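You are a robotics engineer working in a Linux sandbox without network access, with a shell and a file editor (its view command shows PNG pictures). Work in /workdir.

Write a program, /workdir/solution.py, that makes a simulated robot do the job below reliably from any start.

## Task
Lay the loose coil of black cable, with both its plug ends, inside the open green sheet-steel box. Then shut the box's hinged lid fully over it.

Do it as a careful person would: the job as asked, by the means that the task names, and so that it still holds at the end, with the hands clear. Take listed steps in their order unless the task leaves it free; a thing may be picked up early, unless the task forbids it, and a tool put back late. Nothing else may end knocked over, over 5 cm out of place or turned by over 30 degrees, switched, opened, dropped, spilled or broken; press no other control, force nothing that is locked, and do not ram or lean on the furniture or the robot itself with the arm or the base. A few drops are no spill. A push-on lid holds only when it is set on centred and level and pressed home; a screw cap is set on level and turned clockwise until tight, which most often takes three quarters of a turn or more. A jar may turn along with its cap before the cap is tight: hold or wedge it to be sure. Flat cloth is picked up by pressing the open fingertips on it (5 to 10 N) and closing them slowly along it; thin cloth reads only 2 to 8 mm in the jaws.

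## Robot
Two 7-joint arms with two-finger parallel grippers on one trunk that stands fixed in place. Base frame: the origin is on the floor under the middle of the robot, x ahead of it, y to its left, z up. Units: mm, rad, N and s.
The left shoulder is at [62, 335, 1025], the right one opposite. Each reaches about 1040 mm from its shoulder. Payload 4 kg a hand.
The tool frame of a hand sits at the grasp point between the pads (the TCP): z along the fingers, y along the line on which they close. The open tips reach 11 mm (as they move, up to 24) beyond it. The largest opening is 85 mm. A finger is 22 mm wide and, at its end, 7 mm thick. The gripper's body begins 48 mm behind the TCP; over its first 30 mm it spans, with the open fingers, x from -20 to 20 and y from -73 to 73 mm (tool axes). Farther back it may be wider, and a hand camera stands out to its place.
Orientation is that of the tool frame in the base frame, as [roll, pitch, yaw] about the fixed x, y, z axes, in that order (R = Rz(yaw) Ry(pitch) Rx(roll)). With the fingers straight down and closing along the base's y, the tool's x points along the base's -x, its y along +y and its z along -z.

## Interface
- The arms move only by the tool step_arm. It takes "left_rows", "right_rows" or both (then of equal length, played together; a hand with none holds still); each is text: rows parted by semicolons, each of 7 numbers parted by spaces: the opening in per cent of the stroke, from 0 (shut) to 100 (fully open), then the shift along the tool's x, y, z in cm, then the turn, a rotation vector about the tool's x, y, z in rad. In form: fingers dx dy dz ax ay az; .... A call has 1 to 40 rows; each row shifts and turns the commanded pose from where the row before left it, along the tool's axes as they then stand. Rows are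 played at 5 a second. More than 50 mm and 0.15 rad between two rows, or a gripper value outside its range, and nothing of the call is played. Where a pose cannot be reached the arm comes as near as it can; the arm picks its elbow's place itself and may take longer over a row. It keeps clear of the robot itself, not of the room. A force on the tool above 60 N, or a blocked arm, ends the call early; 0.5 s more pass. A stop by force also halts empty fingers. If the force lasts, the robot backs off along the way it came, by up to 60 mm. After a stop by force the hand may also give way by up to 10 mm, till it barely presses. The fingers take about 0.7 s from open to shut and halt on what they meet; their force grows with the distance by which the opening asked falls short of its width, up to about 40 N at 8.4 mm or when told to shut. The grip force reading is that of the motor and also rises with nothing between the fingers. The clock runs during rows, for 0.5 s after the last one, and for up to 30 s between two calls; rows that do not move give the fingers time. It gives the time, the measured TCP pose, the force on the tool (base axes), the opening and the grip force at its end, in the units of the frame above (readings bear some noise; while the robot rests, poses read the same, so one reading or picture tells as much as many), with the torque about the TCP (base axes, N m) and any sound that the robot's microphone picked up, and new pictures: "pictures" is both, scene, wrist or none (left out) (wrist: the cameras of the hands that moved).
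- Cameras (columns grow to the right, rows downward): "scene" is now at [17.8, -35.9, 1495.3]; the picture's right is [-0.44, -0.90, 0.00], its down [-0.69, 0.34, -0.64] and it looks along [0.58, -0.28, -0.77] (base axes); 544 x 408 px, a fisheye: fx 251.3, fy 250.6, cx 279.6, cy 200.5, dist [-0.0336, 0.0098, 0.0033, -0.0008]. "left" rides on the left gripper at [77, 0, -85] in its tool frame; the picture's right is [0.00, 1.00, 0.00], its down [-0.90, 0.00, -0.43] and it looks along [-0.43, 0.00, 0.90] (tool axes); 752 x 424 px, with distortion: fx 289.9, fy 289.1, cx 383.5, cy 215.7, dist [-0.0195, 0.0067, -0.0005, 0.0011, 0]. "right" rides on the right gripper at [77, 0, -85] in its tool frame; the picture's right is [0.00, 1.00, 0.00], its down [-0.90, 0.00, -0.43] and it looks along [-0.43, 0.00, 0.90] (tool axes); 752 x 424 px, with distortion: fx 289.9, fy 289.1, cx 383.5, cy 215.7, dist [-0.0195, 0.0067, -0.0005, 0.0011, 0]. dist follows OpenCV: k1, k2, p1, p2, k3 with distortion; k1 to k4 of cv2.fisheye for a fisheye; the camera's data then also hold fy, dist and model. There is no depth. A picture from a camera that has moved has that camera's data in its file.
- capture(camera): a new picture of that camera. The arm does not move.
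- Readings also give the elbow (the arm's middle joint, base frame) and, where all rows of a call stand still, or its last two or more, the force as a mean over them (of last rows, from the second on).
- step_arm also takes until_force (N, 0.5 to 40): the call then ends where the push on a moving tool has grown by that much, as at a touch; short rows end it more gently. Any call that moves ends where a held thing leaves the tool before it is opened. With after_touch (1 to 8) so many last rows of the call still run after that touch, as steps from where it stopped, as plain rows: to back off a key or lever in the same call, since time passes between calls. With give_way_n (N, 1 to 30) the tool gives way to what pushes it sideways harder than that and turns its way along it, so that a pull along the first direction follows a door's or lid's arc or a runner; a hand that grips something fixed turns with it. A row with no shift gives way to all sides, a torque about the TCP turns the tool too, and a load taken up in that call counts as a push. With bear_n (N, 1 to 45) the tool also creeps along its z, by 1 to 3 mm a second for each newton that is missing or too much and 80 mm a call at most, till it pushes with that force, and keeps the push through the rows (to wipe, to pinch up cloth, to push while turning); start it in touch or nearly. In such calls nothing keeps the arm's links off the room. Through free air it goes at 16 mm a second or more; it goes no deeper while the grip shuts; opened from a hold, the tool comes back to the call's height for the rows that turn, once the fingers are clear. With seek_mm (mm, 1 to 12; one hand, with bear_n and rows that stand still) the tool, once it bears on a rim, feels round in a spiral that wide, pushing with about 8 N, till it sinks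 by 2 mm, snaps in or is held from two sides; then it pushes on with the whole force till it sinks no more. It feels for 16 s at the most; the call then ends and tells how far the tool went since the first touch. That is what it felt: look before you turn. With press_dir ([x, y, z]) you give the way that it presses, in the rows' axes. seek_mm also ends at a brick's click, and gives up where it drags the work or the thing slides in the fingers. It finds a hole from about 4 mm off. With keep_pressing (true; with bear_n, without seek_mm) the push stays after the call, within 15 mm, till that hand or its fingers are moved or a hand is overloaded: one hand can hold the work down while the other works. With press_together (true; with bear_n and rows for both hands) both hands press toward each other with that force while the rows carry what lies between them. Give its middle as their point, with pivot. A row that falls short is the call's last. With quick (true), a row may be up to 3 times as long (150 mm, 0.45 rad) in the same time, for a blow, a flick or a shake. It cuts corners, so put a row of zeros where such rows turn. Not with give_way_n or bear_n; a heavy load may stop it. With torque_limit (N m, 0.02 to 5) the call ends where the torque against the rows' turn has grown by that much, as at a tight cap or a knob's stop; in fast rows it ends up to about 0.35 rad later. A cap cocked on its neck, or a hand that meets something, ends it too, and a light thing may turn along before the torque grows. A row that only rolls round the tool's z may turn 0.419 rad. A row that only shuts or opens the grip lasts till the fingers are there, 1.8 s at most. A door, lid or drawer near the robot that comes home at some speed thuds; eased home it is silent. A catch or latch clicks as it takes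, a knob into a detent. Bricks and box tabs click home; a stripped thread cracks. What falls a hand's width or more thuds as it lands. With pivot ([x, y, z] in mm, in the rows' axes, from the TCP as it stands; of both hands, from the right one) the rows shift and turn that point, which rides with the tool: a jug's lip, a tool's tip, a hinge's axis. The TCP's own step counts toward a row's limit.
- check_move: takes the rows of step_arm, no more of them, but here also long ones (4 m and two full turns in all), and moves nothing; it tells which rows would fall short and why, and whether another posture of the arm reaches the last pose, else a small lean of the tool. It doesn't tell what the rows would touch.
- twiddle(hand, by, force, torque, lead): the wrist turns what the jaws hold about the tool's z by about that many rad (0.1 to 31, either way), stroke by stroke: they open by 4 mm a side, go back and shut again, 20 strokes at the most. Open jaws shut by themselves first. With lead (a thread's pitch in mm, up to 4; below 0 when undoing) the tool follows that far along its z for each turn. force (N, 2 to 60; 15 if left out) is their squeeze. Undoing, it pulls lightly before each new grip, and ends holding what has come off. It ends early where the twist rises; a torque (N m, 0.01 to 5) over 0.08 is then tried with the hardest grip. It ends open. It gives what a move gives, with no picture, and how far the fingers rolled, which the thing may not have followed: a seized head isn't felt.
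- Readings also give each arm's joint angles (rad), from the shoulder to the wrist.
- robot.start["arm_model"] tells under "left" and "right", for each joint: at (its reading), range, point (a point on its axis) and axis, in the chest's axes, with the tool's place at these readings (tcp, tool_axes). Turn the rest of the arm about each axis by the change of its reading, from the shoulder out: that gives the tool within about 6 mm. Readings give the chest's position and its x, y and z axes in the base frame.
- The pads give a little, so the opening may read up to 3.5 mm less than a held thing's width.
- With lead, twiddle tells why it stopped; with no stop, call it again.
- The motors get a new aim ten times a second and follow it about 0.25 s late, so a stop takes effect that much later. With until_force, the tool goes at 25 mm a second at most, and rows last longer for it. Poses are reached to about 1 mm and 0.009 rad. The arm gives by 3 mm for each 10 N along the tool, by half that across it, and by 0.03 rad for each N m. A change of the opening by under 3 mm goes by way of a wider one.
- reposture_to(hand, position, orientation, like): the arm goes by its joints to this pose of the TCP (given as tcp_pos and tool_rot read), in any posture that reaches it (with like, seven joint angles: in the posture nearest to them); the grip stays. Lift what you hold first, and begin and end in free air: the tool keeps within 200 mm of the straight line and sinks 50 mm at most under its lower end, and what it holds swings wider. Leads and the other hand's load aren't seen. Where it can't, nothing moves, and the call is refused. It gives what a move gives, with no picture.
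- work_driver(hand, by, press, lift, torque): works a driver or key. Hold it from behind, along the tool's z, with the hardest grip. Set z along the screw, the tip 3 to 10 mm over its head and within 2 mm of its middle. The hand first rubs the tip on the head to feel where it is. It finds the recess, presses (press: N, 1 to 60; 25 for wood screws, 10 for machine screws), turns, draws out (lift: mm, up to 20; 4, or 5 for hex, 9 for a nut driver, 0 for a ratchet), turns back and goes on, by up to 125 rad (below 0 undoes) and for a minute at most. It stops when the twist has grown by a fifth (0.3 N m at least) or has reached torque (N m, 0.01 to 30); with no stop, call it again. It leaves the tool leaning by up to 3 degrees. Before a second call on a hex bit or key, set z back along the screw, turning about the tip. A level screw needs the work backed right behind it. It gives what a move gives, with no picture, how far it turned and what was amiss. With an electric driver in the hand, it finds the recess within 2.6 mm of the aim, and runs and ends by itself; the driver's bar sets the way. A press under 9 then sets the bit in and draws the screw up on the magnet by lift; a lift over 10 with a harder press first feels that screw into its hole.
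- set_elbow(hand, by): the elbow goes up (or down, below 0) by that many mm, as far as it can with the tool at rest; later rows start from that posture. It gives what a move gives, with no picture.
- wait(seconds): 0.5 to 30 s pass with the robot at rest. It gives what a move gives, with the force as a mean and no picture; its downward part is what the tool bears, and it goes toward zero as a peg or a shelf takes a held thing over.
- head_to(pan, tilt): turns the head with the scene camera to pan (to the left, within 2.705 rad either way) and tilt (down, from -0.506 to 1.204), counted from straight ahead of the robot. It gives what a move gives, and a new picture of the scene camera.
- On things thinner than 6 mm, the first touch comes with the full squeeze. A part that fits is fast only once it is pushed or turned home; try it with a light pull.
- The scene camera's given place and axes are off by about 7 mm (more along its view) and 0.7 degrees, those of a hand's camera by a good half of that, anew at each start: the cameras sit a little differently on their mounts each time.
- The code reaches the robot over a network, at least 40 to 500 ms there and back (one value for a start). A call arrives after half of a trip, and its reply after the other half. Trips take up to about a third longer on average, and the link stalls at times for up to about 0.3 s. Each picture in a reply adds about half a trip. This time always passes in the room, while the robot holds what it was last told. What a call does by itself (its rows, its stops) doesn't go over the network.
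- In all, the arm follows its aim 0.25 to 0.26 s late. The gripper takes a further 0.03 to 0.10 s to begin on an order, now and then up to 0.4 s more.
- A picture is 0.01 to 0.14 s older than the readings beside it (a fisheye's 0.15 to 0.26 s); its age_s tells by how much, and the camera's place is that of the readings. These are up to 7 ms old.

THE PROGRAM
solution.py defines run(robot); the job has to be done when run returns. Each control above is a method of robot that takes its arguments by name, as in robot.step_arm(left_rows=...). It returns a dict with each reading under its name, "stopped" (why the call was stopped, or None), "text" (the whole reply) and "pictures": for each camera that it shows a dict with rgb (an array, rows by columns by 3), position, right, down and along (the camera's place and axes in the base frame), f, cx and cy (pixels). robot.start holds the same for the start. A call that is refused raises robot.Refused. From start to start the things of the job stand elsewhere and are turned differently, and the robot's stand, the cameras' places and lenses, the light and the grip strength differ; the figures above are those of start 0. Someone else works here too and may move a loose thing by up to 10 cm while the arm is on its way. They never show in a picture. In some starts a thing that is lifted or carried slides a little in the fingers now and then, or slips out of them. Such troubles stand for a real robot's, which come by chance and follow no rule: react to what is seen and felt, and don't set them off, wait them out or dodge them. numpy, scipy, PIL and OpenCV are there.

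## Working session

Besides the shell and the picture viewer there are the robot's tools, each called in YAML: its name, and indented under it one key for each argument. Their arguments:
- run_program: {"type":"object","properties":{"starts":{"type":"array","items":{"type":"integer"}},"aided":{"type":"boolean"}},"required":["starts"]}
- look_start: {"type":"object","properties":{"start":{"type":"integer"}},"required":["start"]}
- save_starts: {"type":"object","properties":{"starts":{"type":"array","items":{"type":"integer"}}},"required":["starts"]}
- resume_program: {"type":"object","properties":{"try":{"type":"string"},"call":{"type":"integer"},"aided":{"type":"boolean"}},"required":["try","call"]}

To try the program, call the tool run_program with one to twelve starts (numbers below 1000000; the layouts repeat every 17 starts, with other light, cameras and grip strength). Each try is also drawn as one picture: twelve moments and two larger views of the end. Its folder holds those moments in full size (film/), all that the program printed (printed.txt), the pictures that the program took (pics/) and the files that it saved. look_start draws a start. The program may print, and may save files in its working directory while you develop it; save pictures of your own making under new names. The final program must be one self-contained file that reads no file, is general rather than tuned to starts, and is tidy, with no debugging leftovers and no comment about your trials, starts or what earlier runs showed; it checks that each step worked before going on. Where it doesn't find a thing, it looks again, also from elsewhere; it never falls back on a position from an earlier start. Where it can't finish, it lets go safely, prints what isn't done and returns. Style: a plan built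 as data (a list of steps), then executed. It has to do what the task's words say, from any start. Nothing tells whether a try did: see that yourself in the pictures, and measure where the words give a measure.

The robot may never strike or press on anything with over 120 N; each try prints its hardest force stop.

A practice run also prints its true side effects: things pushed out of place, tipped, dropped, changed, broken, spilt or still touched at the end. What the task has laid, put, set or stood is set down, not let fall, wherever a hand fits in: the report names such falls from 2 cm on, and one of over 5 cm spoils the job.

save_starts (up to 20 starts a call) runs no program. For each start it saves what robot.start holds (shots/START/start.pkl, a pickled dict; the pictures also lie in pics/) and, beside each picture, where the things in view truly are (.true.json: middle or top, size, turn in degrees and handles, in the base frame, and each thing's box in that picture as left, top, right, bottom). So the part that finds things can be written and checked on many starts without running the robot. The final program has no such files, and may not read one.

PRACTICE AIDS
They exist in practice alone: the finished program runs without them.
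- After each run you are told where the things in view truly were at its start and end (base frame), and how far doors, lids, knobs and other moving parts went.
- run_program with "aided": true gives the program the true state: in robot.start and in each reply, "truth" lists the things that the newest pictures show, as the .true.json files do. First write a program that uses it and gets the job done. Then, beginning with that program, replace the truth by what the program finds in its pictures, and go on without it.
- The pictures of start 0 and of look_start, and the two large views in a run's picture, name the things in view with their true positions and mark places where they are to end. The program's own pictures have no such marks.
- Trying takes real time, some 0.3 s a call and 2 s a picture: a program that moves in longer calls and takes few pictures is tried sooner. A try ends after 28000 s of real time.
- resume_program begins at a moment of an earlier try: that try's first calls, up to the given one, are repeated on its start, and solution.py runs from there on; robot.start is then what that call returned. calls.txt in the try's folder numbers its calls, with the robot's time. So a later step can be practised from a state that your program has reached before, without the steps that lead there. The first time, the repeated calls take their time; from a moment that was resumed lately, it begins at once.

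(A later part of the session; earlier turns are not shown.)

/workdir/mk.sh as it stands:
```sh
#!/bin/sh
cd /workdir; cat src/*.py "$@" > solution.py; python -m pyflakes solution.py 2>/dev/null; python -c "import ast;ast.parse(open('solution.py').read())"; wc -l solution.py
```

```bash
cd /workdir && cat src/30_arm.py src/40_plan.py
```

```text
# ---------------------------------------------------------------- the arms

class Arm:
    """One arm: its kinematics, its latest readings, its camera and its moves."""

    JOINT_MARGIN = 0.15
    STRETCH = 728.0  # from the shoulder to the wrist, with the elbow still a little bent

    def __init__(self, rig, name):
        self.rig, self.name = rig, name
        start = rig.robot.start
        model = start["arm_model"][name]
        chest = pose(start["chest position"])
        chest[:3, :3] = np.transpose(start["chest axes"])
        self.model_angles = np.array(model["at"])
        self.low, self.high = np.transpose(model["range"])
        self.points = apply(chest, model["point"])
        self.axes = unit(np.array(model["axis"]) @ chest[:3, :3].T)
        tool_x, _, tool_z = np.array(model["tool_axes"])
        self.model_tool = chest @ aimed(model["tcp"], tool_z, tool_x)
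        self.shoulder = self.points[1]
        self.wrist = apply(inverse(self.model_tool), self.points[5])
        self.opening = STROKE
        self.camera = HandCamera()

    def reading(self, what):
        return np.array(self.rig.readings[f"{self.name}_{what}"], float)

    @property
    def tool(self):
        turn = Rotation.from_euler("xyz", self.reading("tool_rot")).as_rotvec()
        return pose(self.reading("tcp_pos"), turn)

    @property
    def angles(self):
        return self.reading("joint angles")

    @property
    def width(self):
        return float(self.reading("width"))

    def look(self):
        return self.camera.view(self.rig.picture(self.name), self.tool, self.width)

    def forward(self, angles):
        """The tool's pose and each joint's point and axis at these joint angles."""
        frame, points, axes = np.eye(4), [], []
        for point, axis, turn in zip(self.points, self.axes, angles - self.model_angles):
            points.append(apply(frame, point))
            axes.append(frame[:3, :3] @ axis)
            joint = pose(point, axis * turn)
            joint[:3, 3] -= joint[:3, :3] @ point
            frame = frame @ joint
        return frame @ self.model_tool, np.array(points), np.array(axes)

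    def stretch(self, tool):
        return np.linalg.norm(apply(tool, self.wrist) - self.shoulder)

    def solve(self, goal, angles):
        """Joint angles near the given ones that reach the goal, or None.

        The freedom of the elbow is used to keep the joints off their ends.
        """
        if self.stretch(goal) > self.STRETCH:
            return None
        for round_ in range(40):
            tool, points, axes = self.forward(angles)
            error = np.r_[(goal[:3, 3] - tool[:3, 3]) / 300, tool[:3, :3] @ turn_between(tool, goal)]
            if round_ and np.abs(error).max() < 2e-3:
                return angles if np.min(self.slack(angles)) > self.JOINT_MARGIN else None
            jacobian = np.vstack([np.cross(axes, tool[:3, 3] - points).T / 300, axes.T])
            ease = np.maximum(0, 0.6 - self.slack(angles)) * np.sign(self.low + self.high - 2 * angles)
            ease *= 0.5 * (round_ < 4)
            step = ease + jacobian.T @ np.linalg.solve(jacobian @ jacobian.T + 1e-3 * np.eye(6),
                                                       error - jacobian @ ease)
            angles = angles + step * min(1, 0.5 / (np.abs(step).max() + 1e-9))
        return None

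    def slack(self, angles):
        return np.minimum(angles - self.low, self.high - angles)

    def posture(self, goal):
        """Joint angles with the elbow up that reach the goal, or None."""
        reach = apply(goal, self.wrist) - self.shoulder
        bend = 2 * np.arccos(min(0.98, np.linalg.norm(reach) / 735))
        seed = np.array([np.arctan2(reach[1], reach[0]) * self.axes[0, 2],
                         np.arccos(unit(reach)[2]) - 0.42 * bend, 0, bend, 0, 0, 0])
        for joint, column in ((4, 2), (5, 2), (6, 0)):
            tool, _, axes = self.forward(seed)
            have = np.cross(axes[5], axes[4]) if joint == 4 else tool[:3, column]
            want = goal[:3, column] - axes[joint] * (axes[joint] @ goal[:3, column])
            seed[joint] = np.arctan2(np.cross(have, want) @ axes[joint], have @ want)
            if joint == 4:
                seed[joint] = wrapped(2 * seed[joint]) / 2
        return self.solve(goal, seed)

    def follows(self, angles, poses):
        """The joint angles after going through these poses, or None if the arm can't."""
        for goal in track([self.forward(angles)[0], *poses], 60, 0.3):
            angles = self.solve(goal, angles)
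            if angles is None:
                return None
        return angles

    def play(self, rows, **options):
        """Play rows, in as many calls as they take; tells why they were stopped, if they were."""
        for first in range(0, len(rows), 40):
            text = ";".join(" ".join(f"{v:.5f}" for v in (100 * self.opening / STROKE, *row))
                            for row in rows[first:first + 40])
            reply = self.rig.call("step_arm", **{f"{self.name}_rows": text}, **options)
            if reply["stopped"]:
                return reply["stopped"]
        return None

    def run_through(self, poses, step, turn_step, **options):
        """Go through the poses on straight lines; tells why the hand was stopped, if it was."""
        for _ in range(2):
            way = [self.tool, *track([self.tool, *poses], step, turn_step)]
            stopped = self.play([(*apply(inverse(a), b[:3, 3]) / 10, *turn_between(a, b))
                                 for a, b in zip(way, way[1:])], **options)
            # Word of a slip may come late, and then stops the open hand as it sets out.
            if not (stopped and "left the tool" in stopped and self.opening > 0):
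                break
        return stopped

    def move(self, *poses, step=30, turn_step=0.12):
        """Go through the poses, and check the arrival."""
        stopped = self.run_through(poses, step, turn_step)
        if stopped:
            raise Setback(f"the {self.name} hand was {stopped}")
        if distance(self.tool, poses[-1]) > 10 or angle_between(self.tool, poses[-1]) > 0.1:
            raise Setback(f"the {self.name} hand fell short of its goal")

    def feel(self, *poses, force, step=4):
        """Go slowly through the poses till the hand meets something; tells whether it did."""
        stopped = self.run_through(poses, step, 0.05, until_force=force)
        if stopped and "as much as was asked" not in stopped:
            raise Setback(f"the {self.name} hand was {stopped}")
        return bool(stopped)

    def grip(self, opening):
        self.opening = opening
        self.play([np.zeros(6)] * 4)

    def raised(self, tool, height):
        """A pose in free air over the given one, drawn in toward the shoulder as reach needs."""
        tool = shifted(tool, Z * max(0, height - tool[2, 3]))
        inward = unit((self.shoulder - apply(tool, self.wrist)) * (1, 1, 0))
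        for _ in range(40):
            if self.stretch(tool) < 670:
                break
            tool = shifted(tool, 10 * inward)
        return tool

    def swing(self, goal, angles):
        """Go by the joints to a pose in free air."""
        orientation = Rotation.from_matrix(goal[:3, :3]).as_euler("xyz")
        reply = self.rig.call("reposture_to", hand=self.name, position=goal[:3, 3].tolist(),
                              orientation=orientation.tolist(), like=angles.tolist())
        if reply["stopped"] or distance(self.tool, goal) > 15:
            raise Setback(f"the {self.name} arm did not reach its new posture")


class Rig:
    """The robot as a whole: its calls, and the travel of its empty hands around the box."""

    FREE_AIR = 340.0  # over the bench

    def __init__(self, robot):
        self.robot = robot
        self.readings = dict(robot.start)
        self.arms = [Arm(self, "right"), Arm(self, "left")]
        self.arm = self.arms[0]  # the one at work
        self.box = None

    def call(self, control, **arguments):
        try:
            reply = getattr(self.robot, control)(**arguments)
        except self.robot.Refused as why:
            raise Setback(f"{control} was refused: {why}") from why
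        self.readings.update(reply)
        return reply

    def picture(self, camera):
        return self.call("capture", camera=camera)["pictures"][camera]

    def rise(self, arm):
        """Take the hand up into free air."""
        height = self.box.bench + self.FREE_AIR
        straight_up = [shifted(arm.tool, Z * by) for by in range(0, int(height - arm.tool[2, 3]), 10)]
        reachable = [tool for tool in straight_up if arm.stretch(tool) < arm.STRETCH - 8]
        goal = arm.raised(arm.tool, height)
        if distance(arm.tool, goal) > 15:
            arm.move(*reachable[-1:], goal)

    def park(self, arm):
        """Swing the arm out to its own side."""
        bearing = 0.5 * np.sign(arm.shoulder[1]) * arm.axes[0, 2]
        angles = np.array([bearing, 0.1, 0, 1.45, 0, 1.59, np.clip(arm.angles[6], -2.7, 2.7)])
        goal = arm.forward(angles)[0]
        if distance(arm.tool, goal) > 40:
            self.rise(arm)
            arm.swing(goal, angles)

    def travel(self, arm, goal, opening):
        """Bring an empty hand to a pose that it can reach, with the other one out of its way."""
        self.park(next(other for other in self.arms if other is not arm))
        self.arm = arm
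        angles, straight = arm.posture(goal), arm.follows(arm.angles, [goal])
        low_and_far = distance(arm.tool, goal) > 150 and max(arm.tool[2, 3], goal[2, 3]) < self.box.bench + 190
        if (straight is None or np.abs(straight - angles).max() > 1.0 or low_and_far
                or self.box.gap(track([arm.tool, goal], 30, 0.2), hand_blocks(STROKE)) < 15):
            self.rise(arm)
            ready = arm.raised(goal, self.box.bench + self.FREE_AIR)
            ready_angles = arm.follows(angles, [ready])
            angles = angles if ready_angles is None else ready_angles
            try:
                arm.swing(ready, angles)
            except Setback:  # too wide a swing for one go
                self.park(arm)
                arm.swing(ready, angles)
        arm.opening = opening
        arm.move(goal)

    def look_at(self, target, reach, pitch, bearings):
        """A hand camera's view of the target from whichever of these sides is easiest; None if none can be had."""
        box, hand = self.box, hand_blocks(STROKE)
        for lower in (0, 0.15, 0.3):
            options = []
            for arm, bearing in product(self.arms, bearings):
                goal = vantage(target, bearing, reach, pitch + lower)
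                angles = arm.posture(goal)
                if (angles is not None and box.gap([goal], hand) > 25 and lowest(goal, hand) > box.bench + 100
                        and not box.screens(apply(goal, CAMERA_PLACE), target)):
                    options.append((np.abs(angles - arm.angles).sum() + 3 * (arm is not self.arm), arm, goal))
            if options:
                _, arm, goal = min(options, key=lambda option: option[0])
                self.travel(arm, goal, STROKE)
                return arm.look()
        return None


# ---------------------------------------------------------------- planning

CARRY_HEIGHT = 25.0  # of the cable over the bench
OVER_RIM = HEIGHT + 22.0  # of the cable over the bench, where it crosses the rim
SAFE_GAP = 7.0
SHUT = 2 * BUNDLE_RADIUS  # the opening of fingers that hold the bundle
TIP_SWING = tip_reach(SHUT) - tip_reach(PINCH_OPENING) + 1  # room under the fingertips for shutting them

# hold is the tool's pose in the cable's frame; a route's way and goal are poses of the cable.
Transfer = namedtuple("Transfer", "arm hold hover route")
Route = namedtuple("Route", "way goal crosses_rim")


def pinches(box, cable):
    """Tool poses that pinch the coil's bundle from above, each with its awkwardness, the plainest first."""
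    leans = [0 * X] + [np.tan(angle) * toward(bearing)
                       for angle, bearing in product((0.12, 0.3, 0.5), np.arange(12) * np.pi / 6)]
    fingers, core, found = finger_blocks(PINCH_OPENING), apply(cable, CABLE_CORE), []
    for around, lean in product(np.radians(np.arange(30, 331, 15)), leans):
        spoke, down = cable @ pose(turn=Z * around), unit(lean - Z)
        middle, tangent = apply(spoke, COIL_RADIUS * X), spoke[:3, 1]
        tool = aimed(middle - down * tip_reach(SHUT), down, tangent)
        bite = min(10, (lowest(tool, fingers) - box.floor(middle)) / -down[2] - TIP_SWING)
        tool, slant = shifted(tool, bite * down), abs(down @ tangent)
        if slant > 0.65 or bite + 8 * slant < 3.5:
            continue
        if min(gap_to_blocks(apply(inverse(shifted(tool, -back * down)), core), fingers)
               for back in (-3, 25)) > BUNDLE_RADIUS + 1:
            awkwardness = abs(around - np.pi) + 3 * np.linalg.norm(lean) + 2 * slant
            found += [(awkwardness, tool), (awkwardness, tool @ pose(turn=Z * np.pi))]
    return sorted(found, key=lambda entry: entry[0])


def at_height(cable, height):
    """The cable's pose, moved up or down till its lowest point is at this height."""
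    return shifted(cable, Z * (height + BUNDLE_RADIUS - apply(cable, CABLE_CORE)[:, 2].min()))


def near_end(box):
    """Which end of the box, along its x, faces the robot."""
    return -1.0 if box.frame[:2, 0] @ box.frame[:2, 3] > 0 else 1.0


def places_in_box(arm, box, hold):
    """Poses of the cable on the box's floor that the hand can give it, the best first."""
    facing_front = heading(box.frame) - np.pi / 2 - heading(hold)
    outward = unit((box.at(0, 0, 0) - arm.shoulder) * (1, 1, 0))
    for lean, twist in product((0, 0.12, 0.24), (0, 0.25, -0.25, 0.5, -0.5)):
        flat = pose(box.at(0, 0, WALL + BUNDLE_RADIUS), Z * (facing_front + twist))
        core = apply(inverse(box.frame) @ flat, CABLE_CORE)[:, :2]
        options = []
        for shift in np.arange(-30, 31, 6):
            cable = shifted(flat, box.frame[:3, :2] @ ((shift, 0) - (core.min(0) + core.max(0)) / 2))
            cable = turned(cable, lean * np.cross(outward, Z), cable[:3, 3])
            tool = cable @ hold
            if box.room(cable) > 12 and arm.stretch(shifted(tool, Z * OVER_RIM)) < arm.STRETCH:
                gap = box.gap([tool, shifted(tool, 40 * Z)], hand_blocks(RELEASE_OPENING))
                options.append((min(gap, box.room(cable) - 6), cable))
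        margin, cable = max(options, key=lambda option: option[0], default=(0, None))
        if margin > SAFE_GAP:
            yield at_height(cable, box.bench + WALL)


def sweep(start, end, long_way=False):
    """Poses from start to end that turn about the vertical, the short or the long way round."""
    turn = wrapped(heading(end) - heading(start))
    if long_way:
        turn -= np.sign(turn) * 2 * np.pi
    count = int(abs(turn) / 0.4) + 1
    return [shifted(turned(start, Z * turn * share, start[:3, 3]), (end[:3, 3] - start[:3, 3]) * share)
            for share in np.arange(1, count) / count] + [end]


def routes_into_box(arm, box, cable, hold):
    """Ways into the box: low over the bench, then up before its near end, to cross the rim from there."""
    outward, low, high = box.frame[:3, 0] * near_end(box), box.bench + CARRY_HEIGHT, box.bench + OVER_RIM
    for goal in places_in_box(arm, box, hold):
        trailing = ((apply(goal, CABLE_CORE) - box.at(0, 0, 0)) @ outward).min()
        brink = at_height(shifted(goal, outward * (HALF_LENGTH + 20 - trailing)), high)
        for height, run_up, long_way in product((low, high), (25, 90), (False, True)):
            lifted, before = at_height(cable, height), at_height(shifted(brink, outward * run_up), height)
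            yield Route([lifted, *sweep(lifted, before, long_way), brink], goal, True)


def routes_within_box(arm, box, cable, hold):
    """The way by which a cable that fell into the box is laid anew, nearer to the middle."""
    along = box.frame[:3, 0]
    goal = shifted(cable, along * np.clip((box.at(0, 0, 0) - cable[:3, 3]) @ along, -15, 15))
    yield Route([at_height(cable, box.bench + CARRY_HEIGHT)], goal, False)


def routes_to_bench(arm, box, cable, hold):
    """Ways to the bench before the box's near end, with the cable levelled as far as the hand can lean."""
    normal, spot = cable[:3, 2] * np.sign(cable[2, 2]), box.at(near_end(box) * (HALF_LENGTH + 170), 20, 0)
    options = [turned(cable, unit(np.cross(normal, up)) * np.arccos(normal @ up) * share, cable[:3, 3])
               for up, share in product((Z, -Z), (1, 0.85, 0.7))]
    level = min((p for p in options if (p @ hold)[2, 2] < -np.cos(0.62)), key=tilt, default=None)
    if level is None or tilt(level) > 0.55:
        return
    for height, turn in product((CARRY_HEIGHT, OVER_RIM), (0, 0.7, -0.7, 1.5, -1.5)):
        lifted, before, after = (at_height(p, box.bench + height) for p in (cable, cable, level))
        before, after = (shifted(turned(p, Z * turn, p[:3, 3]), (spot - p[:3, 3]) * (1, 1, 0))
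                         for p in (before, after))
        yield Route([lifted, before, after], at_height(after, box.bench), False)


def above_goal(route):
    return at_height(route.goal, apply(route.way[-1], CABLE_CORE)[:, 2].min() - BUNDLE_RADIUS)


def workable(arm, angles, box, cable, hold, route):
    """Whether the arm can follow the route with hand and cable clear of the box and the bench."""
    corners = [*route.way, above_goal(route), route.goal]
    way = track(corners, 20, 0.2)
    tools, hand = [p @ hold for p in way], hand_blocks(SHUT)
    least_gap = min(SAFE_GAP, box.gap([cable], CABLE_BLOCKS) - 2) if box.holds(cable) else SAFE_GAP
    return (max(arm.stretch(p) for p in tools) < arm.STRETCH
            and lowest(tools[-1], hand[-3:]) > box.bench + 15
            and box.gap(way, CABLE_BLOCKS) > least_gap
            and box.gap(tools, hand) > SAFE_GAP / 2
            and arm.follows(angles, [p @ hold for p in corners]) is not None)


def transfers(arms, box, cable, routes, failed):
    """Transfers by such routes, each with its cost, from the plainest pinches that have not failed before."""
    for awkwardness, tool in pinches(box, cable):
        hold, hover = inverse(cable) @ tool, tool @ pose(-Z * (75 + 70 * np.sin(tilt(cable))))
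        if (any(distance(tool, other) < 12 and angle_between(tool, other) < 0.4 for other in failed)
                or box.gap(track([hover, tool], 20, 1), hand_blocks(PINCH_OPENING)) < SAFE_GAP / 2):
            continue
        for arm in arms:
            angles = arm.posture(hover)
            route = angles is not None and next((route for route in routes(arm, box, cable, hold)
                                                 if workable(arm, angles, box, cable, hold, route)), None)
            turning = route and sum(map(angle_between, route.way, route.way[1:]))
            yield route and (2 * awkwardness + turning + 30 * tilt(route.goal), Transfer(arm, hold, hover, route))


def plan_transfer(arms, box, cable, failed):
    """The hand, pinch and route that take the cable into the box or else to a better spot; or None."""
    if box.holds(cable):
        choices = [(routes_within_box, 1000)]
    elif lies_flat(cable):
        choices = [(routes_into_box, 60), (routes_to_bench, 1000)]
    else:
        choices = [(routes_to_bench, 1000)]
    for routes, patience in choices:
        tried = islice(transfers(arms, box, cable, routes, failed), patience)
        best = min(islice(filter(None, tried), 4), key=lambda entry: entry[0], default=None)
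        if best:
            return best[1]
    return None


def handle_grip(box, end, angle, back=0.0):
    """The tool pose that holds the handle at one end, coming along the hinge and a little downward."""
    along = -end * X * np.cos(0.35) - Z * np.sin(0.35)
    point = (HANDLE - 6 * X) * (end, 1, 1)
    return box.lid(angle) @ aimed(point - back * along, along, Z)


def off_the_lid(box, end):
    """The poses by which the hand leaves the handle of the shut lid."""
    return [handle_grip(box, end, 0, 45), shifted(handle_grip(box, end, 0, 75), 70 * Z)]


def plan_lid(arms, box):
    """The hand, and the end of the handle, with which the lid can be led all the way down."""
    for end, arm in product((near_end(box), -near_end(box)), arms):
        angles = arm.posture(handle_grip(box, end, box.angle, 160))
        arc = [handle_grip(box, end, angle) for angle in np.linspace(box.angle, 0, 12)]
        if angles is not None and arm.follows(angles, arc + off_the_lid(box, end)) is not None:
            return arm, end
    raise Setback("neither hand can lead the lid down")


def vantage(target, bearing, reach, pitch):
    """The tool pose whose camera sees the target, clear of the fingers, from this side and distance."""
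    side, lean = toward(bearing), pitch - 0.25
    camera = target + reach * (np.sin(pitch) * side + np.cos(pitch) * Z)
    return aimed(camera, -np.sin(lean) * side - np.cos(lean) * Z, side) @ pose(-CAMERA_PLACE)
```

```bash
cd /workdir && cat src/50_job.py; cat dev/log.py; cat lg.sh
```

```text
# ---------------------------------------------------------------- the job

# Where to look for the cable: how far from the box's middle toward its near end, and toward its hinge.
SEARCH_SPOTS = [(280, 40), (HALF_LENGTH, 0), (0, -20), (450, 0), (280, 250), (100, -250), (-250, -100)]
NEARLY_SHUT = 0.14  # the lid's angle from which it is eased home by feel


class Job(Rig):
    """What is known of the things, and the steps of the job."""

    def __init__(self, robot):
        super().__init__(robot)
        self.cable = None  # its pose, as last known
        self.cable_views = []  # the views that show how a propped-up cable rests
        self.laid = False  # whether it has been set down since it was last picked up
        self.failed_pinches = []
        self.hold = self.route = self.handle_end = None
        self.trail = []  # the hand's poses since it began to take hold of something

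    # ---- means

    def search_cable(self):
        """One look for the cable after another, each giving its pose or None."""
        box, self.cable_views = self.box, []
        spots = [box.at(near_end(box) * along, across, 30) for along, across in SEARCH_SPOTS]
        looks = [(spot, from_all_sides) for from_all_sides in (False, True) for spot in spots]
        if self.cable is not None:
            looks.insert(0, (np.r_[self.cable[:2, 3], box.bench + 30], True))
        yield plain_cable(self.arm.look(), box)
        for spot, from_all_sides in looks:
            facing = np.arctan2(-spot[1], -spot[0])
            top = self.look_at(spot, 300, 0.25, facing + np.arange(-3, 4) * 0.5)
            yield top and plain_cable(top, box)
            if top and from_all_sides:
                sides = [self.look_at(spot, 300, 0.65, facing + side + np.array([-0.2, 0, 0.2]))
                         for side in (-1.1, 0, 1.1)]
                self.cable_views = [top, *filter(None, sides)]
                yield awkward_cable(self.cable_views, box, spot)

    def confirm_cable(self, tolerance):
        """A new sighting of the cable, which must show it about where it was found."""
        earlier = [] if lies_flat(self.cable) else self.cable_views
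        sighting = follow_cable([*earlier, self.arm.look()], self.box, self.cable)
        if (sighting.coil < 0.33 or distance(sighting.cable, self.cable) > tolerance
                or angle_between(sighting.cable, self.cable) > 0.3):
            raise Setback("the cable no longer lies where it was seen")
        return sighting

    def check_grip(self, thing, least, most):
        if not least < self.arm.width < most:
            raise Setback(f"the {thing} is not in the fingers")

    def lead(self, *poses, force=None):
        """Move the hand with what it holds; with a force, only till it touches, telling whether it did."""
        self.trail += poses
        return self.arm.feel(*poses, force=force) if force else self.arm.move(*poses, step=20, turn_step=0.1)

    def let_go(self):
        """Take what the hand holds back the way it came, release it there, and draw the hand back."""
        arm, way = self.arm, self.trail[:1] + track(self.trail, 10, 0.05)
        if way and arm.opening == 0:
            if arm.width > 4:
                here = np.argmin([distance(arm.tool, p) + 100 * angle_between(arm.tool, p) for p in way])
                arm.run_through(way[here::-1], 20, 0.1, until_force=10)
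            arm.grip(RELEASE_OPENING)
        self.leave_off()
        if way:
            arm.run_through([arm.tool @ pose(-60 * Z)], 20, 0.1)

    def leave_off(self):
        """Note that the hand is empty, and where it has left the cable if it had that."""
        if self.hold is not None:
            self.cable = self.arm.tool @ inverse(self.hold)
        self.trail, self.hold = [], None

    def handle(self, angle, back=0):
        return handle_grip(self.box, self.handle_end, angle, back)

    def stowed(self):
        return self.laid and self.box.holds(self.cable)

    # ---- steps

    def find_box(self):
        if self.box:
            self.clear_hands()
        rough = locate_box([View(self.picture("scene")), *(arm.look() for arm in self.arms)])
        for pan in (0, -0.9, 0.9):
            rough = rough or locate_box([View(self.call("head_to", pan=pan, tilt=0.8)["pictures"]["scene"])])
        if not rough:
            raise Setback("the open box is not to be seen")
        self.box = rough
        view = self.look_at(rough.at(0, 0, 60), 330, 0.45, heading(rough.frame) - np.pi / 2 + np.array([-0.4, 0, 0.4]))
        box, score = fit_box(rough, [view], shift=25, rise=20) if view else (None, 0)
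        if score < 0.35:
            raise Setback("a close look does not show the box")
        self.box = box

    def find_cable(self):
        cable = next((found for found in self.search_cable() if found is not None), None)
        if cable is None:
            raise Setback("the cable is not to be seen")
        self.cable = cable

    def reach_for_cable(self):
        box = self.box
        transfer = plan_transfer(self.arms, box, self.cable, self.failed_pinches)
        failed_inside = sum(box.floor(tool[:3, 3]) > box.bench for tool in self.failed_pinches)
        if box.holds(self.cable) and (transfer is None or failed_inside >= 3):
            print("The cable fell into the box and can't be laid anew; it is left as it lies.")
            self.laid = True
            return
        if transfer is None:
            raise Setback("neither hand can pinch the cable where it lies")
        self.failed_pinches.append(self.cable @ transfer.hold)  # till it has worked
        self.travel(transfer.arm, transfer.hover, PINCH_OPENING)
        sighting = self.confirm_cable(tolerance=15)
        if sighting.plugs < 0.25 and not box.holds(self.cable):
            raise Setback("its plugs are not where they were thought to be")
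        self.cable, self.hold, self.route = sighting.cable, transfer.hold, transfer.route

    def pinch_cable(self):
        arm, tool = self.arm, self.cable @ self.hold
        self.trail = [arm.tool]
        arm.move(tool @ pose(-45 * Z), tool @ pose(-25 * Z))
        self.confirm_cable(tolerance=8)
        self.laid = False
        if arm.feel(tool @ pose(9 * lies_flat(self.cable) * Z), force=4):
            if apply(inverse(tool), arm.tool[:3, 3])[2] < -7:
                raise Setback("a finger came down on something")
            arm.move(arm.tool @ pose(-TIP_SWING * Z))
        self.trail, self.hold = [arm.tool], inverse(self.cable) @ arm.tool
        arm.grip(0)
        self.check_grip("cable", 9, 24)
        self.failed_pinches.pop()

    def lift_cable(self):
        self.lead(shifted(self.arm.tool, Z * (self.route.way[0][2, 3] - self.cable[2, 3])))
        self.check_grip("cable", 9, 24)

    def carry_cable(self):
        self.lead(*(cable @ self.hold for cable in self.route.way))
        self.check_grip("cable", 9, 24)

    def aim_into_box(self):
        """Before the rim: see where the box is and how the cable hangs, and choose its place anew."""
        if not self.route.crosses_rim:
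            return
        arm, view = self.arm, self.arm.look()
        if fit_box(self.box, [view], shift=4)[1] < 0.2:
            raise Setback("the box no longer stands where it was seen")
        sighting = fit_cable([view], self.box, arm.tool @ inverse(self.hold), (3, 3, 2, 0.05, 0.05, 0.1),
                             pivot=apply(arm.tool, 18 * Z))
        if sighting.coil < 0.3 or sighting.plugs < 0.2:
            raise Setback("the cable has shifted in the fingers")
        self.hold = inverse(sighting.cable) @ arm.tool
        places = places_in_box(arm, self.box, self.hold)
        goal = min(places, key=lambda place: angle_between(place, self.route.goal), default=self.route.goal)
        self.route = self.route._replace(goal=goal)

    def set_cable_down(self):
        arm, goal = self.arm, self.route.goal @ self.hold
        if not self.lead(above_goal(self.route) @ self.hold, shifted(goal, -15 * Z), force=3):
            raise Setback("the cable did not come to rest")
        self.check_grip("cable", 9, 24)
        if distance(arm.tool, goal) > 15:
            raise Setback("the cable met something on its way down")
        arm.move(shifted(arm.tool, 10 * np.sin(tilt(arm.tool)) * Z))
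        arm.grip(RELEASE_OPENING)
        self.laid = True
        drawn_back = arm.tool @ pose(-30 * Z)
        arm.move(drawn_back, shifted(drawn_back, Z * (OVER_RIM - 30)))
        self.leave_off()

    def check_cable(self):
        self.find_cable()
        if not self.box.holds(self.cable):
            raise Setback("it is not in the box yet")

    def reach_for_handle(self):
        arm, self.handle_end = plan_lid(self.arms, self.box)
        self.travel(arm, self.handle(self.box.angle, 160), HANDLE_OPENING)
        views = []
        for back in (80, 30):
            views.append(arm.look())
            box, score = fit_box(self.box, views, shift=6, rise=4, swing=0.02)
            if score < 0.4:
                raise Setback("the box no longer stands as it was seen")
            self.box, self.trail = box, [arm.tool]
            arm.move(self.handle(box.angle, back))

    def grip_handle(self):
        if self.arm.feel(self.handle(self.box.angle), force=4):
            raise Setback("the hand met something on its way to the handle")
        self.trail = [self.arm.tool]
        self.arm.grip(0)
        self.check_grip("handle", 4, 13)

    def lower_lid(self):
        self.lead(*map(self.handle, np.linspace(self.box.angle, min(NEARLY_SHUT, self.box.angle), 35)))
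        self.check_grip("handle", 4, 13)

    def ease_lid_home(self):
        arm, last_arc = self.arm, [self.handle(angle) for angle in np.linspace(NEARLY_SHUT, -0.05, 40)]
        for _ in range(3):  # a jolt of the box can feel like a touch
            self.lead(*(tool for tool in last_arc if tool[2, 3] < arm.tool[2, 3]), force=6)
            if arm.tool[2, 3] < self.handle(0)[2, 3] + 6:
                break
        else:
            raise Setback("something holds the lid up")
        arm.grip(RELEASE_OPENING)
        arm.move(*off_the_lid(self.box, self.handle_end))
        self.leave_off()

    def look_at_lid(self):
        box = self.box
        from_end = heading(box.frame) + np.pi * (near_end(box) < 0) + np.array([-0.3, 0, 0.3])
        for pitch in (0.7, 0.4):
            view = self.look_at(box.at(0, 0, HEIGHT), 300, pitch, from_end)
            seen = view and fit_lid(box, view)
            if seen:
                self.box = seen
                return
        raise Setback("the pictures do not show how it stands")

    def check_lid(self):
        if self.box.angle > 0.1:
            raise Setback(f"it stands open by {np.degrees(self.box.angle):.0f} degrees")

    def clear_hands(self):
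        self.park(self.arm)
        for arm in self.arms:
            self.park(arm)


# After a setback the job goes on from the step named by back_to. A step is left out where its unless holds.
Step = namedtuple("Step", "what action back_to unless", defaults=[lambda job: False])

PLAN = [
    Step("find the box", Job.find_box, back_to=Job.find_box),
    Step("find the cable", Job.find_cable, back_to=Job.find_box),
    Step("reach for the cable", Job.reach_for_cable, back_to=Job.find_cable, unless=Job.stowed),
    Step("pinch the coil", Job.pinch_cable, back_to=Job.find_cable, unless=Job.stowed),
    Step("lift the cable", Job.lift_cable, back_to=Job.find_cable, unless=Job.stowed),
    Step("carry the cable", Job.carry_cable, back_to=Job.find_cable, unless=Job.stowed),
    Step("aim the cable into the box", Job.aim_into_box, back_to=Job.find_box, unless=Job.stowed),
    Step("set the cable down", Job.set_cable_down, back_to=Job.find_cable, unless=Job.stowed),
    Step("see the whole cable inside the box", Job.check_cable, back_to=Job.find_cable),
    Step("reach for the lid's handle", Job.reach_for_handle, back_to=Job.find_box),
    Step("grip the handle", Job.grip_handle, back_to=Job.look_at_lid),
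    Step("lower the lid", Job.lower_lid, back_to=Job.look_at_lid),
    Step("ease the lid home", Job.ease_lid_home, back_to=Job.look_at_lid),
    Step("look at the lid", Job.look_at_lid, back_to=Job.look_at_lid),
    Step("see the lid shut", Job.check_lid, back_to=Job.reach_for_handle),
    Step("take the hands clear", Job.clear_hands, back_to=Job.clear_hands),
]
TRIES = 8  # for each step


def run(robot):
    job, failures, index = Job(robot), Counter(), 0
    actions = [step.action for step in PLAN]
    while index < len(PLAN):
        step = PLAN[index]
        try:
            if not step.unless(job):
                step.action(job)
            index += 1
        except Setback as why:
            print(f"Could not {step.what}: {why}.")
            job.let_go()
            failures[step] += 1
            if failures[step] == TRIES:
                print("Not done: " + "; ".join(rest.what for rest in PLAN[index:]) + ".")
                return
            index = actions.index(step.back_to)
    print("The cable lies in the box and the lid is shut.")
# ---- development only: log every call, and keep pictures with their readings
import pickle as _pk, time as _time
np.set_printoptions(precision=1,suppress=True,linewidth=200)
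_call=Job.call; _shots=[]; _log=open('log.txt','w'); _print=print; _T={}
def note(*a): _print(*a,file=_log,flush=True)
def print(*a): note(*a); _print(*a)
def _logged(self,control,**kw):
    import sys
    r=_call(self,control,**kw); R=self.readings
    f=sys._getframe(1); who=[]
    while f and f.f_code.co_name!='run': who.append(f.f_code.co_name); f=f.f_back
    h='left' if 'left_rows' in kw else 'right' if 'right_rows' in kw else kw.get('hand')
    self.n=getattr(self,'n',0)+1
    if h: note('%3d %6.1f %s %s %s w%.1f F%s q%s %s %s'%(self.n,R['t'],who[-1],h[0],R[h+'_tcp_pos'],R[h+'_width'],R[h+'_wrist_force'],np.array(R[h+'_joint angles']),(r['stopped'] or '').split(';')[0][:90],[l[:100] for l in r['text'].split('\n') if l.startswith('heard') or 'reach' in l] or ''))
    if 'heard' in r['text']: _print(self.n,who[-1],[l for l in r['text'].split('\n') if l.startswith('heard')])
    for c,p in r.get('pictures',{}).items():
        T={}
        for t in r.get('truth',[]):
            if t['name'] in('coiled cable','steel battery box','battery box lid'): T.setdefault(t['name'],{}).update(t)
        _T.update(T)
        k=T.get('coiled cable'); b=T.get('steel battery box'); l=T.get('battery box lid')
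        note('%3d        %s PIC %s'%(self.n,who[-1],c),k and (k['centre'],k['yaw'],k['tilt']),b and (b.get('centre') or b.get('top'),b['yaw']),l and l['now'])
        q=dict(p); q['png']=cv2.imencode('.png',q.pop('rgb'))[1]
        _shots.append(dict(n=self.n,step=who[-1],camera=c,pic=q,truth=T,hold=self.hold,box=None if self.box is None else self.box.values,readings={a:b for a,b in R.items() if a not in('pictures','truth','text','arm_model')}))
    return r
Job.call=_logged
_depth=[0]
def _wrap(name,tell):
    f=globals()[name]
    def g(*a,**k):
        t0=_time.process_time(); _depth[0]+=1
        try: r=f(*a,**k)
        finally: _depth[0]-=1
        if not _depth[0]: note('      >',name,tell(r,*a) if r is not None else None,'%.1fs'%(_time.process_time()-t0))
        return r
    globals()[name]=g
def _tc(g,*a):
    t=_T.get('coiled cable'); c=apply(g.cable,19.5*X)
    return 'score %.2f coil %.2f plugs %.2f at %s yaw %.0f tilt %.0f'%(*g[:3],c,np.degrees(heading(g.cable)),np.degrees(tilt(g.cable)))+(' ERR %s %.0f'%(c-t['centre'],np.degrees(wrapped(heading(g.cable)-np.radians(t['yaw'])))) if t else '')
def _tb(b,*a):
    t=_T.get('steel battery box')
    return '%s yaw %.1f lid %.1f'%(b.values[:3],*np.degrees(b.values[3:]))+(' ERR %s'%(b.values[:3]-[*(t.get('centre') or t['top'])[:2],780]) if t else '')
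def _tp(p,arms,box,cable,*a):
    pt=apply(p.hold,Z*18); r=p.route
    return '%s around %.0f lean %.2f %s turn %.1f goal tilt %.2f'%(p.arm.name,np.degrees(np.arctan2(pt[1],pt[0]))%360,tilt(cable@p.hold),'IN' if r.crosses_rim else 'AGAIN' if box.holds(cable) else 'BENCH',sum(map(angle_between,r.way,r.way[1:])),tilt(r.goal))
for _n in ('fit_cable','follow_cable','locate_cable'): _wrap(_n,_tc)
_wrap('locate_box',_tb); _wrap('fit_box',lambda r,*a:'score %.2f '%r[1]+_tb(r[0])); _wrap('plan_transfer',_tp); _wrap('fit_lid',_tb)
_run=run
def run(robot):
    try: _run(robot)
    finally: _pk.dump(_shots,open('shots.pkl','wb'))
#!/bin/sh
# compact log view: lg.sh run [grep pattern]
cut -c1-230 /workdir/runs/$1/log.txt | sed 's/ q\[[^]]*\]//; s/stopped in row \([0-9]*\) ([a-z]* hand): the force on the tool changed by as much as was asked/TOUCH r\1/; s/\.0\([],)]\)/\1/g' | grep -E "${2:-.}"
```

```bash
cd /workdir && ./mk.sh dev/log.py && ls runs | tr '\n' ' ' && for s in 19 22 23 27 20 25 33; do echo "== $s"; tail -4 runs/010_start$s/calls.txt | cut -c1-160; tail -3 runs/010_start$s/log.txt | cut -c1-200; done
```

```text
1321 solution.py
002_start0 003_start0 004_start0 004_start1 005_start0 008_start2 008_start3 008_start4 008_start5 009_start10 009_start11 009_start12 009_start13 009_start14 009_start15 009_start16 009_start17 009_start6 009_start7 009_start8 009_start9 010_start18 010_start19 010_start20 010_start22 010_start23 010_start25 010_start27 010_start29 010_start33 010_start34 011_start0 011_start1 012_start2 012_start3 012_start4 012_start5 012_start6 012_start7 012_start8 012_start9 013_start10 013_start11 013_start12 013_start13 013_start14 013_start15 013_start16 013_start17 013_start18 013_start19 013_start20 013_start21 014_start12 == 19
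36 58.3 s step_arm
37 71.2 s reposture_to
38 72.8 s step_arm
39 72.9 s capture
 37   71.2 _run r [548.1, -29.4, 1119.9] w84.7 F[-0.2, 0.0, -0.5] q[ 0.7  0.6 -0.   0.8  0.3  1.7  1.7]  
 38   72.8 _run r [557.1, -22.4, 980.5] w84.7 F[-0.4, 0.4, -0.1] q[0.7 0.7 0.  1.2 0.4 1.3 1.6]  
 39        _run PIC right ([583.0, -9.0, 833.0], 21.0, 90) ([658.0, -120.0, 817.0], -45.0) 105.0
== 22
145 237.4 s step_arm
146 250.5 s reposture_to
147 252.1 s step_arm
148 252.1 s capture
146  250.5 _run r [541.0, -36.9, 1119.9] w84.8 F[0.2, 1.2, -0.8] q[ 0.7  0.6 -0.   0.9  0.4  1.6  1.7]  
147  252.1 _run r [554.4, -22.5, 979.4] w84.8 F[0.0, 0.3, 0.2] q[ 0.7  0.7 -0.   1.2  0.4  1.3  1.6]  
148        _run PIC right ([634.0, 34.0, 811.0], 35.0, 90) ([661.0, -124.0, 817.0], -44.0) 105.0
== 23
36 63.5 s step_arm
37 76.7 s reposture_to
38 78.4 s step_arm
39 78.6 s capture
 37   76.7 _run r [567.1, -77.7, 1119.5] w84.9 F[0.3, -0.5, 0.9] q[0.6 0.6 0.  0.9 0.3 1.6 1.8]  
 38   78.4 _run r [591.3, -58.9, 977.7] w84.9 F[-0.2, -0.4, -0.1] q[ 0.6  0.7 -0.   1.2  0.4  1.2  1.7]  
 39        _run PIC right ([611.0, -65.0, 833.0], -36.0, 64) ([693.0, -156.0, 817.0], -45.0) 105.0
== 27
28 61.4 s step_arm
29 74.0 s reposture_to
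30 75.8 s step_arm
31 75.9 s capture
 29   74.0 _run r [574.9, -70.9, 1119.8] w85.2 F[-0.8, -0.2, 0.0] q[ 0.6  0.6 -0.   0.9  0.4  1.6  1.8]  
 30   75.8 _run r [591.3, -59.3, 978.4] w85.2 F[-0.7, -0.9, -0.4] q[ 0.6  0.7 -0.   1.2  0.4  1.2  1.7]  
 31        _run PIC right ([599.0, -49.0, 825.0], -32.0, 47) ([693.0, -156.0, 817.0], -45.0) 105.0
== 20
42 88.7 s step_arm
43 88.9 s capture
44 91.0 s step_arm
45 91.2 s capture
 44   91.0 _run r [653.3, -47.8, 997.1] w84.7 F[-0.9, -0.4, 0.2] q[ 0.4  1.  -0.1  0.5  0.1  1.7  2. ]  
 45        _run PIC right ([668.0, -59.0, 791.0], -39.0, 0) ([693.0, -85.0, 817.0], -45.0) 105.0
setback neither hand can get at the cable
== 25
96 153.6 s step_arm
97 153.7 s capture
98 155.4 s step_arm
99 155.5 s capture
 98  155.4 _run r [566.0, -128.7, 996.2] w85.2 F[0.6, 0.8, -0.3] q[ 0.3  0.6 -0.1  1.2  0.1  1.4  2. ]  
 99        _run PIC right ([585.0, -121.0, 791.0], 15.0, 0) ([622.0, -156.0, 817.0], -45.0) 105.0
setback neither hand can get at the cable
== 33
73 161.0 s step_arm
74 174.0 s reposture_to
75 175.7 s step_arm
76 175.9 s capture
 74  174.0 _run r [540.7, -36.3, 1120.2] w85.3 F[0.3, 0.4, 0.2] q[ 0.7  0.6 -0.   0.9  0.4  1.6  1.7]  
 75  175.7 _run r [555.7, -22.8, 982.3] w85.3 F[-0.2, 0.6, 0.1] q[ 0.7  0.7 -0.   1.2  0.4  1.3  1.6]  
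 76        _run PIC right ([630.0, -102.0, 791.0], -53.0, 0) ([658.0, -120.0, 817.0], -45.0) 105.0
```

resume_program:
  try: "runs/010_start27"
  call: 30
  aided: true

```text
start 27: the program ran to its end; ended at 702 s after 152 calls; force stops 0; side effects: none; picture: runs/015_start27/film.png
truly, at the start (base frame, mm): coiled cable middle [578.0, 75.0, 787.0], turned 128.0 degrees; steel battery box top [693.0, -156.0, 783.0], turned -45.0 degrees; battery box lid middle [759.0, -89.0, 927.0], turned to 105.0 degrees (shut 0.0, open 105.0)
truly, at the end (base frame, mm): battery box lid middle [690.0, -156.0, 859.0], turned to -0.0 degrees (shut 0.0, open 105.0)
truly, parts that move: battery box lid turns from 0 (shut) to 105 (open) degrees: 105 at the start, -0 to 105 on the way, -0 at the end; transmitter model wheel turns from 0 (shut) to 360 (open) degrees: -0 at the start, -0 to -0 on the way, -0 at the end; roll stick turns from 0 (shut) to 22 (open) degrees: -0 at the start, -0 to -0 on the way, -0 at the end; arm switch turns from -16 (shut) to 16 (open) degrees: -16 at the start, -16 to -16 on the way, -16 at the end; beeper switch turns from -16 (shut) to 16 (open) degrees: -16 at the start, -16 to -16 on the way, -16 at the end; pitch stick turns from 0 (shut) to 24 (open) degrees: -0.1 at the start, -0.1 to -0.1 on the way, -0.1 at the end; transmitter select key slides from 0 (shut) to 1 (open) mm: -0 at the start, -0 to -0 on the way, -0 at the end; transmitter back key slides from 0 (shut) to 1 (open) mm: -0 at the start, -0 to -0 on the way, -0 at the end
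Could not reach for the cable: the cable no longer lies where it was seen.
Could not pinch the coil: the cable is not in the fingers.
Could not set the cable down: the cable met something on its way down.
Could not see the whole cable inside the box: it is not in the box yet.
The cable lies in the box and the lid is shut.
```

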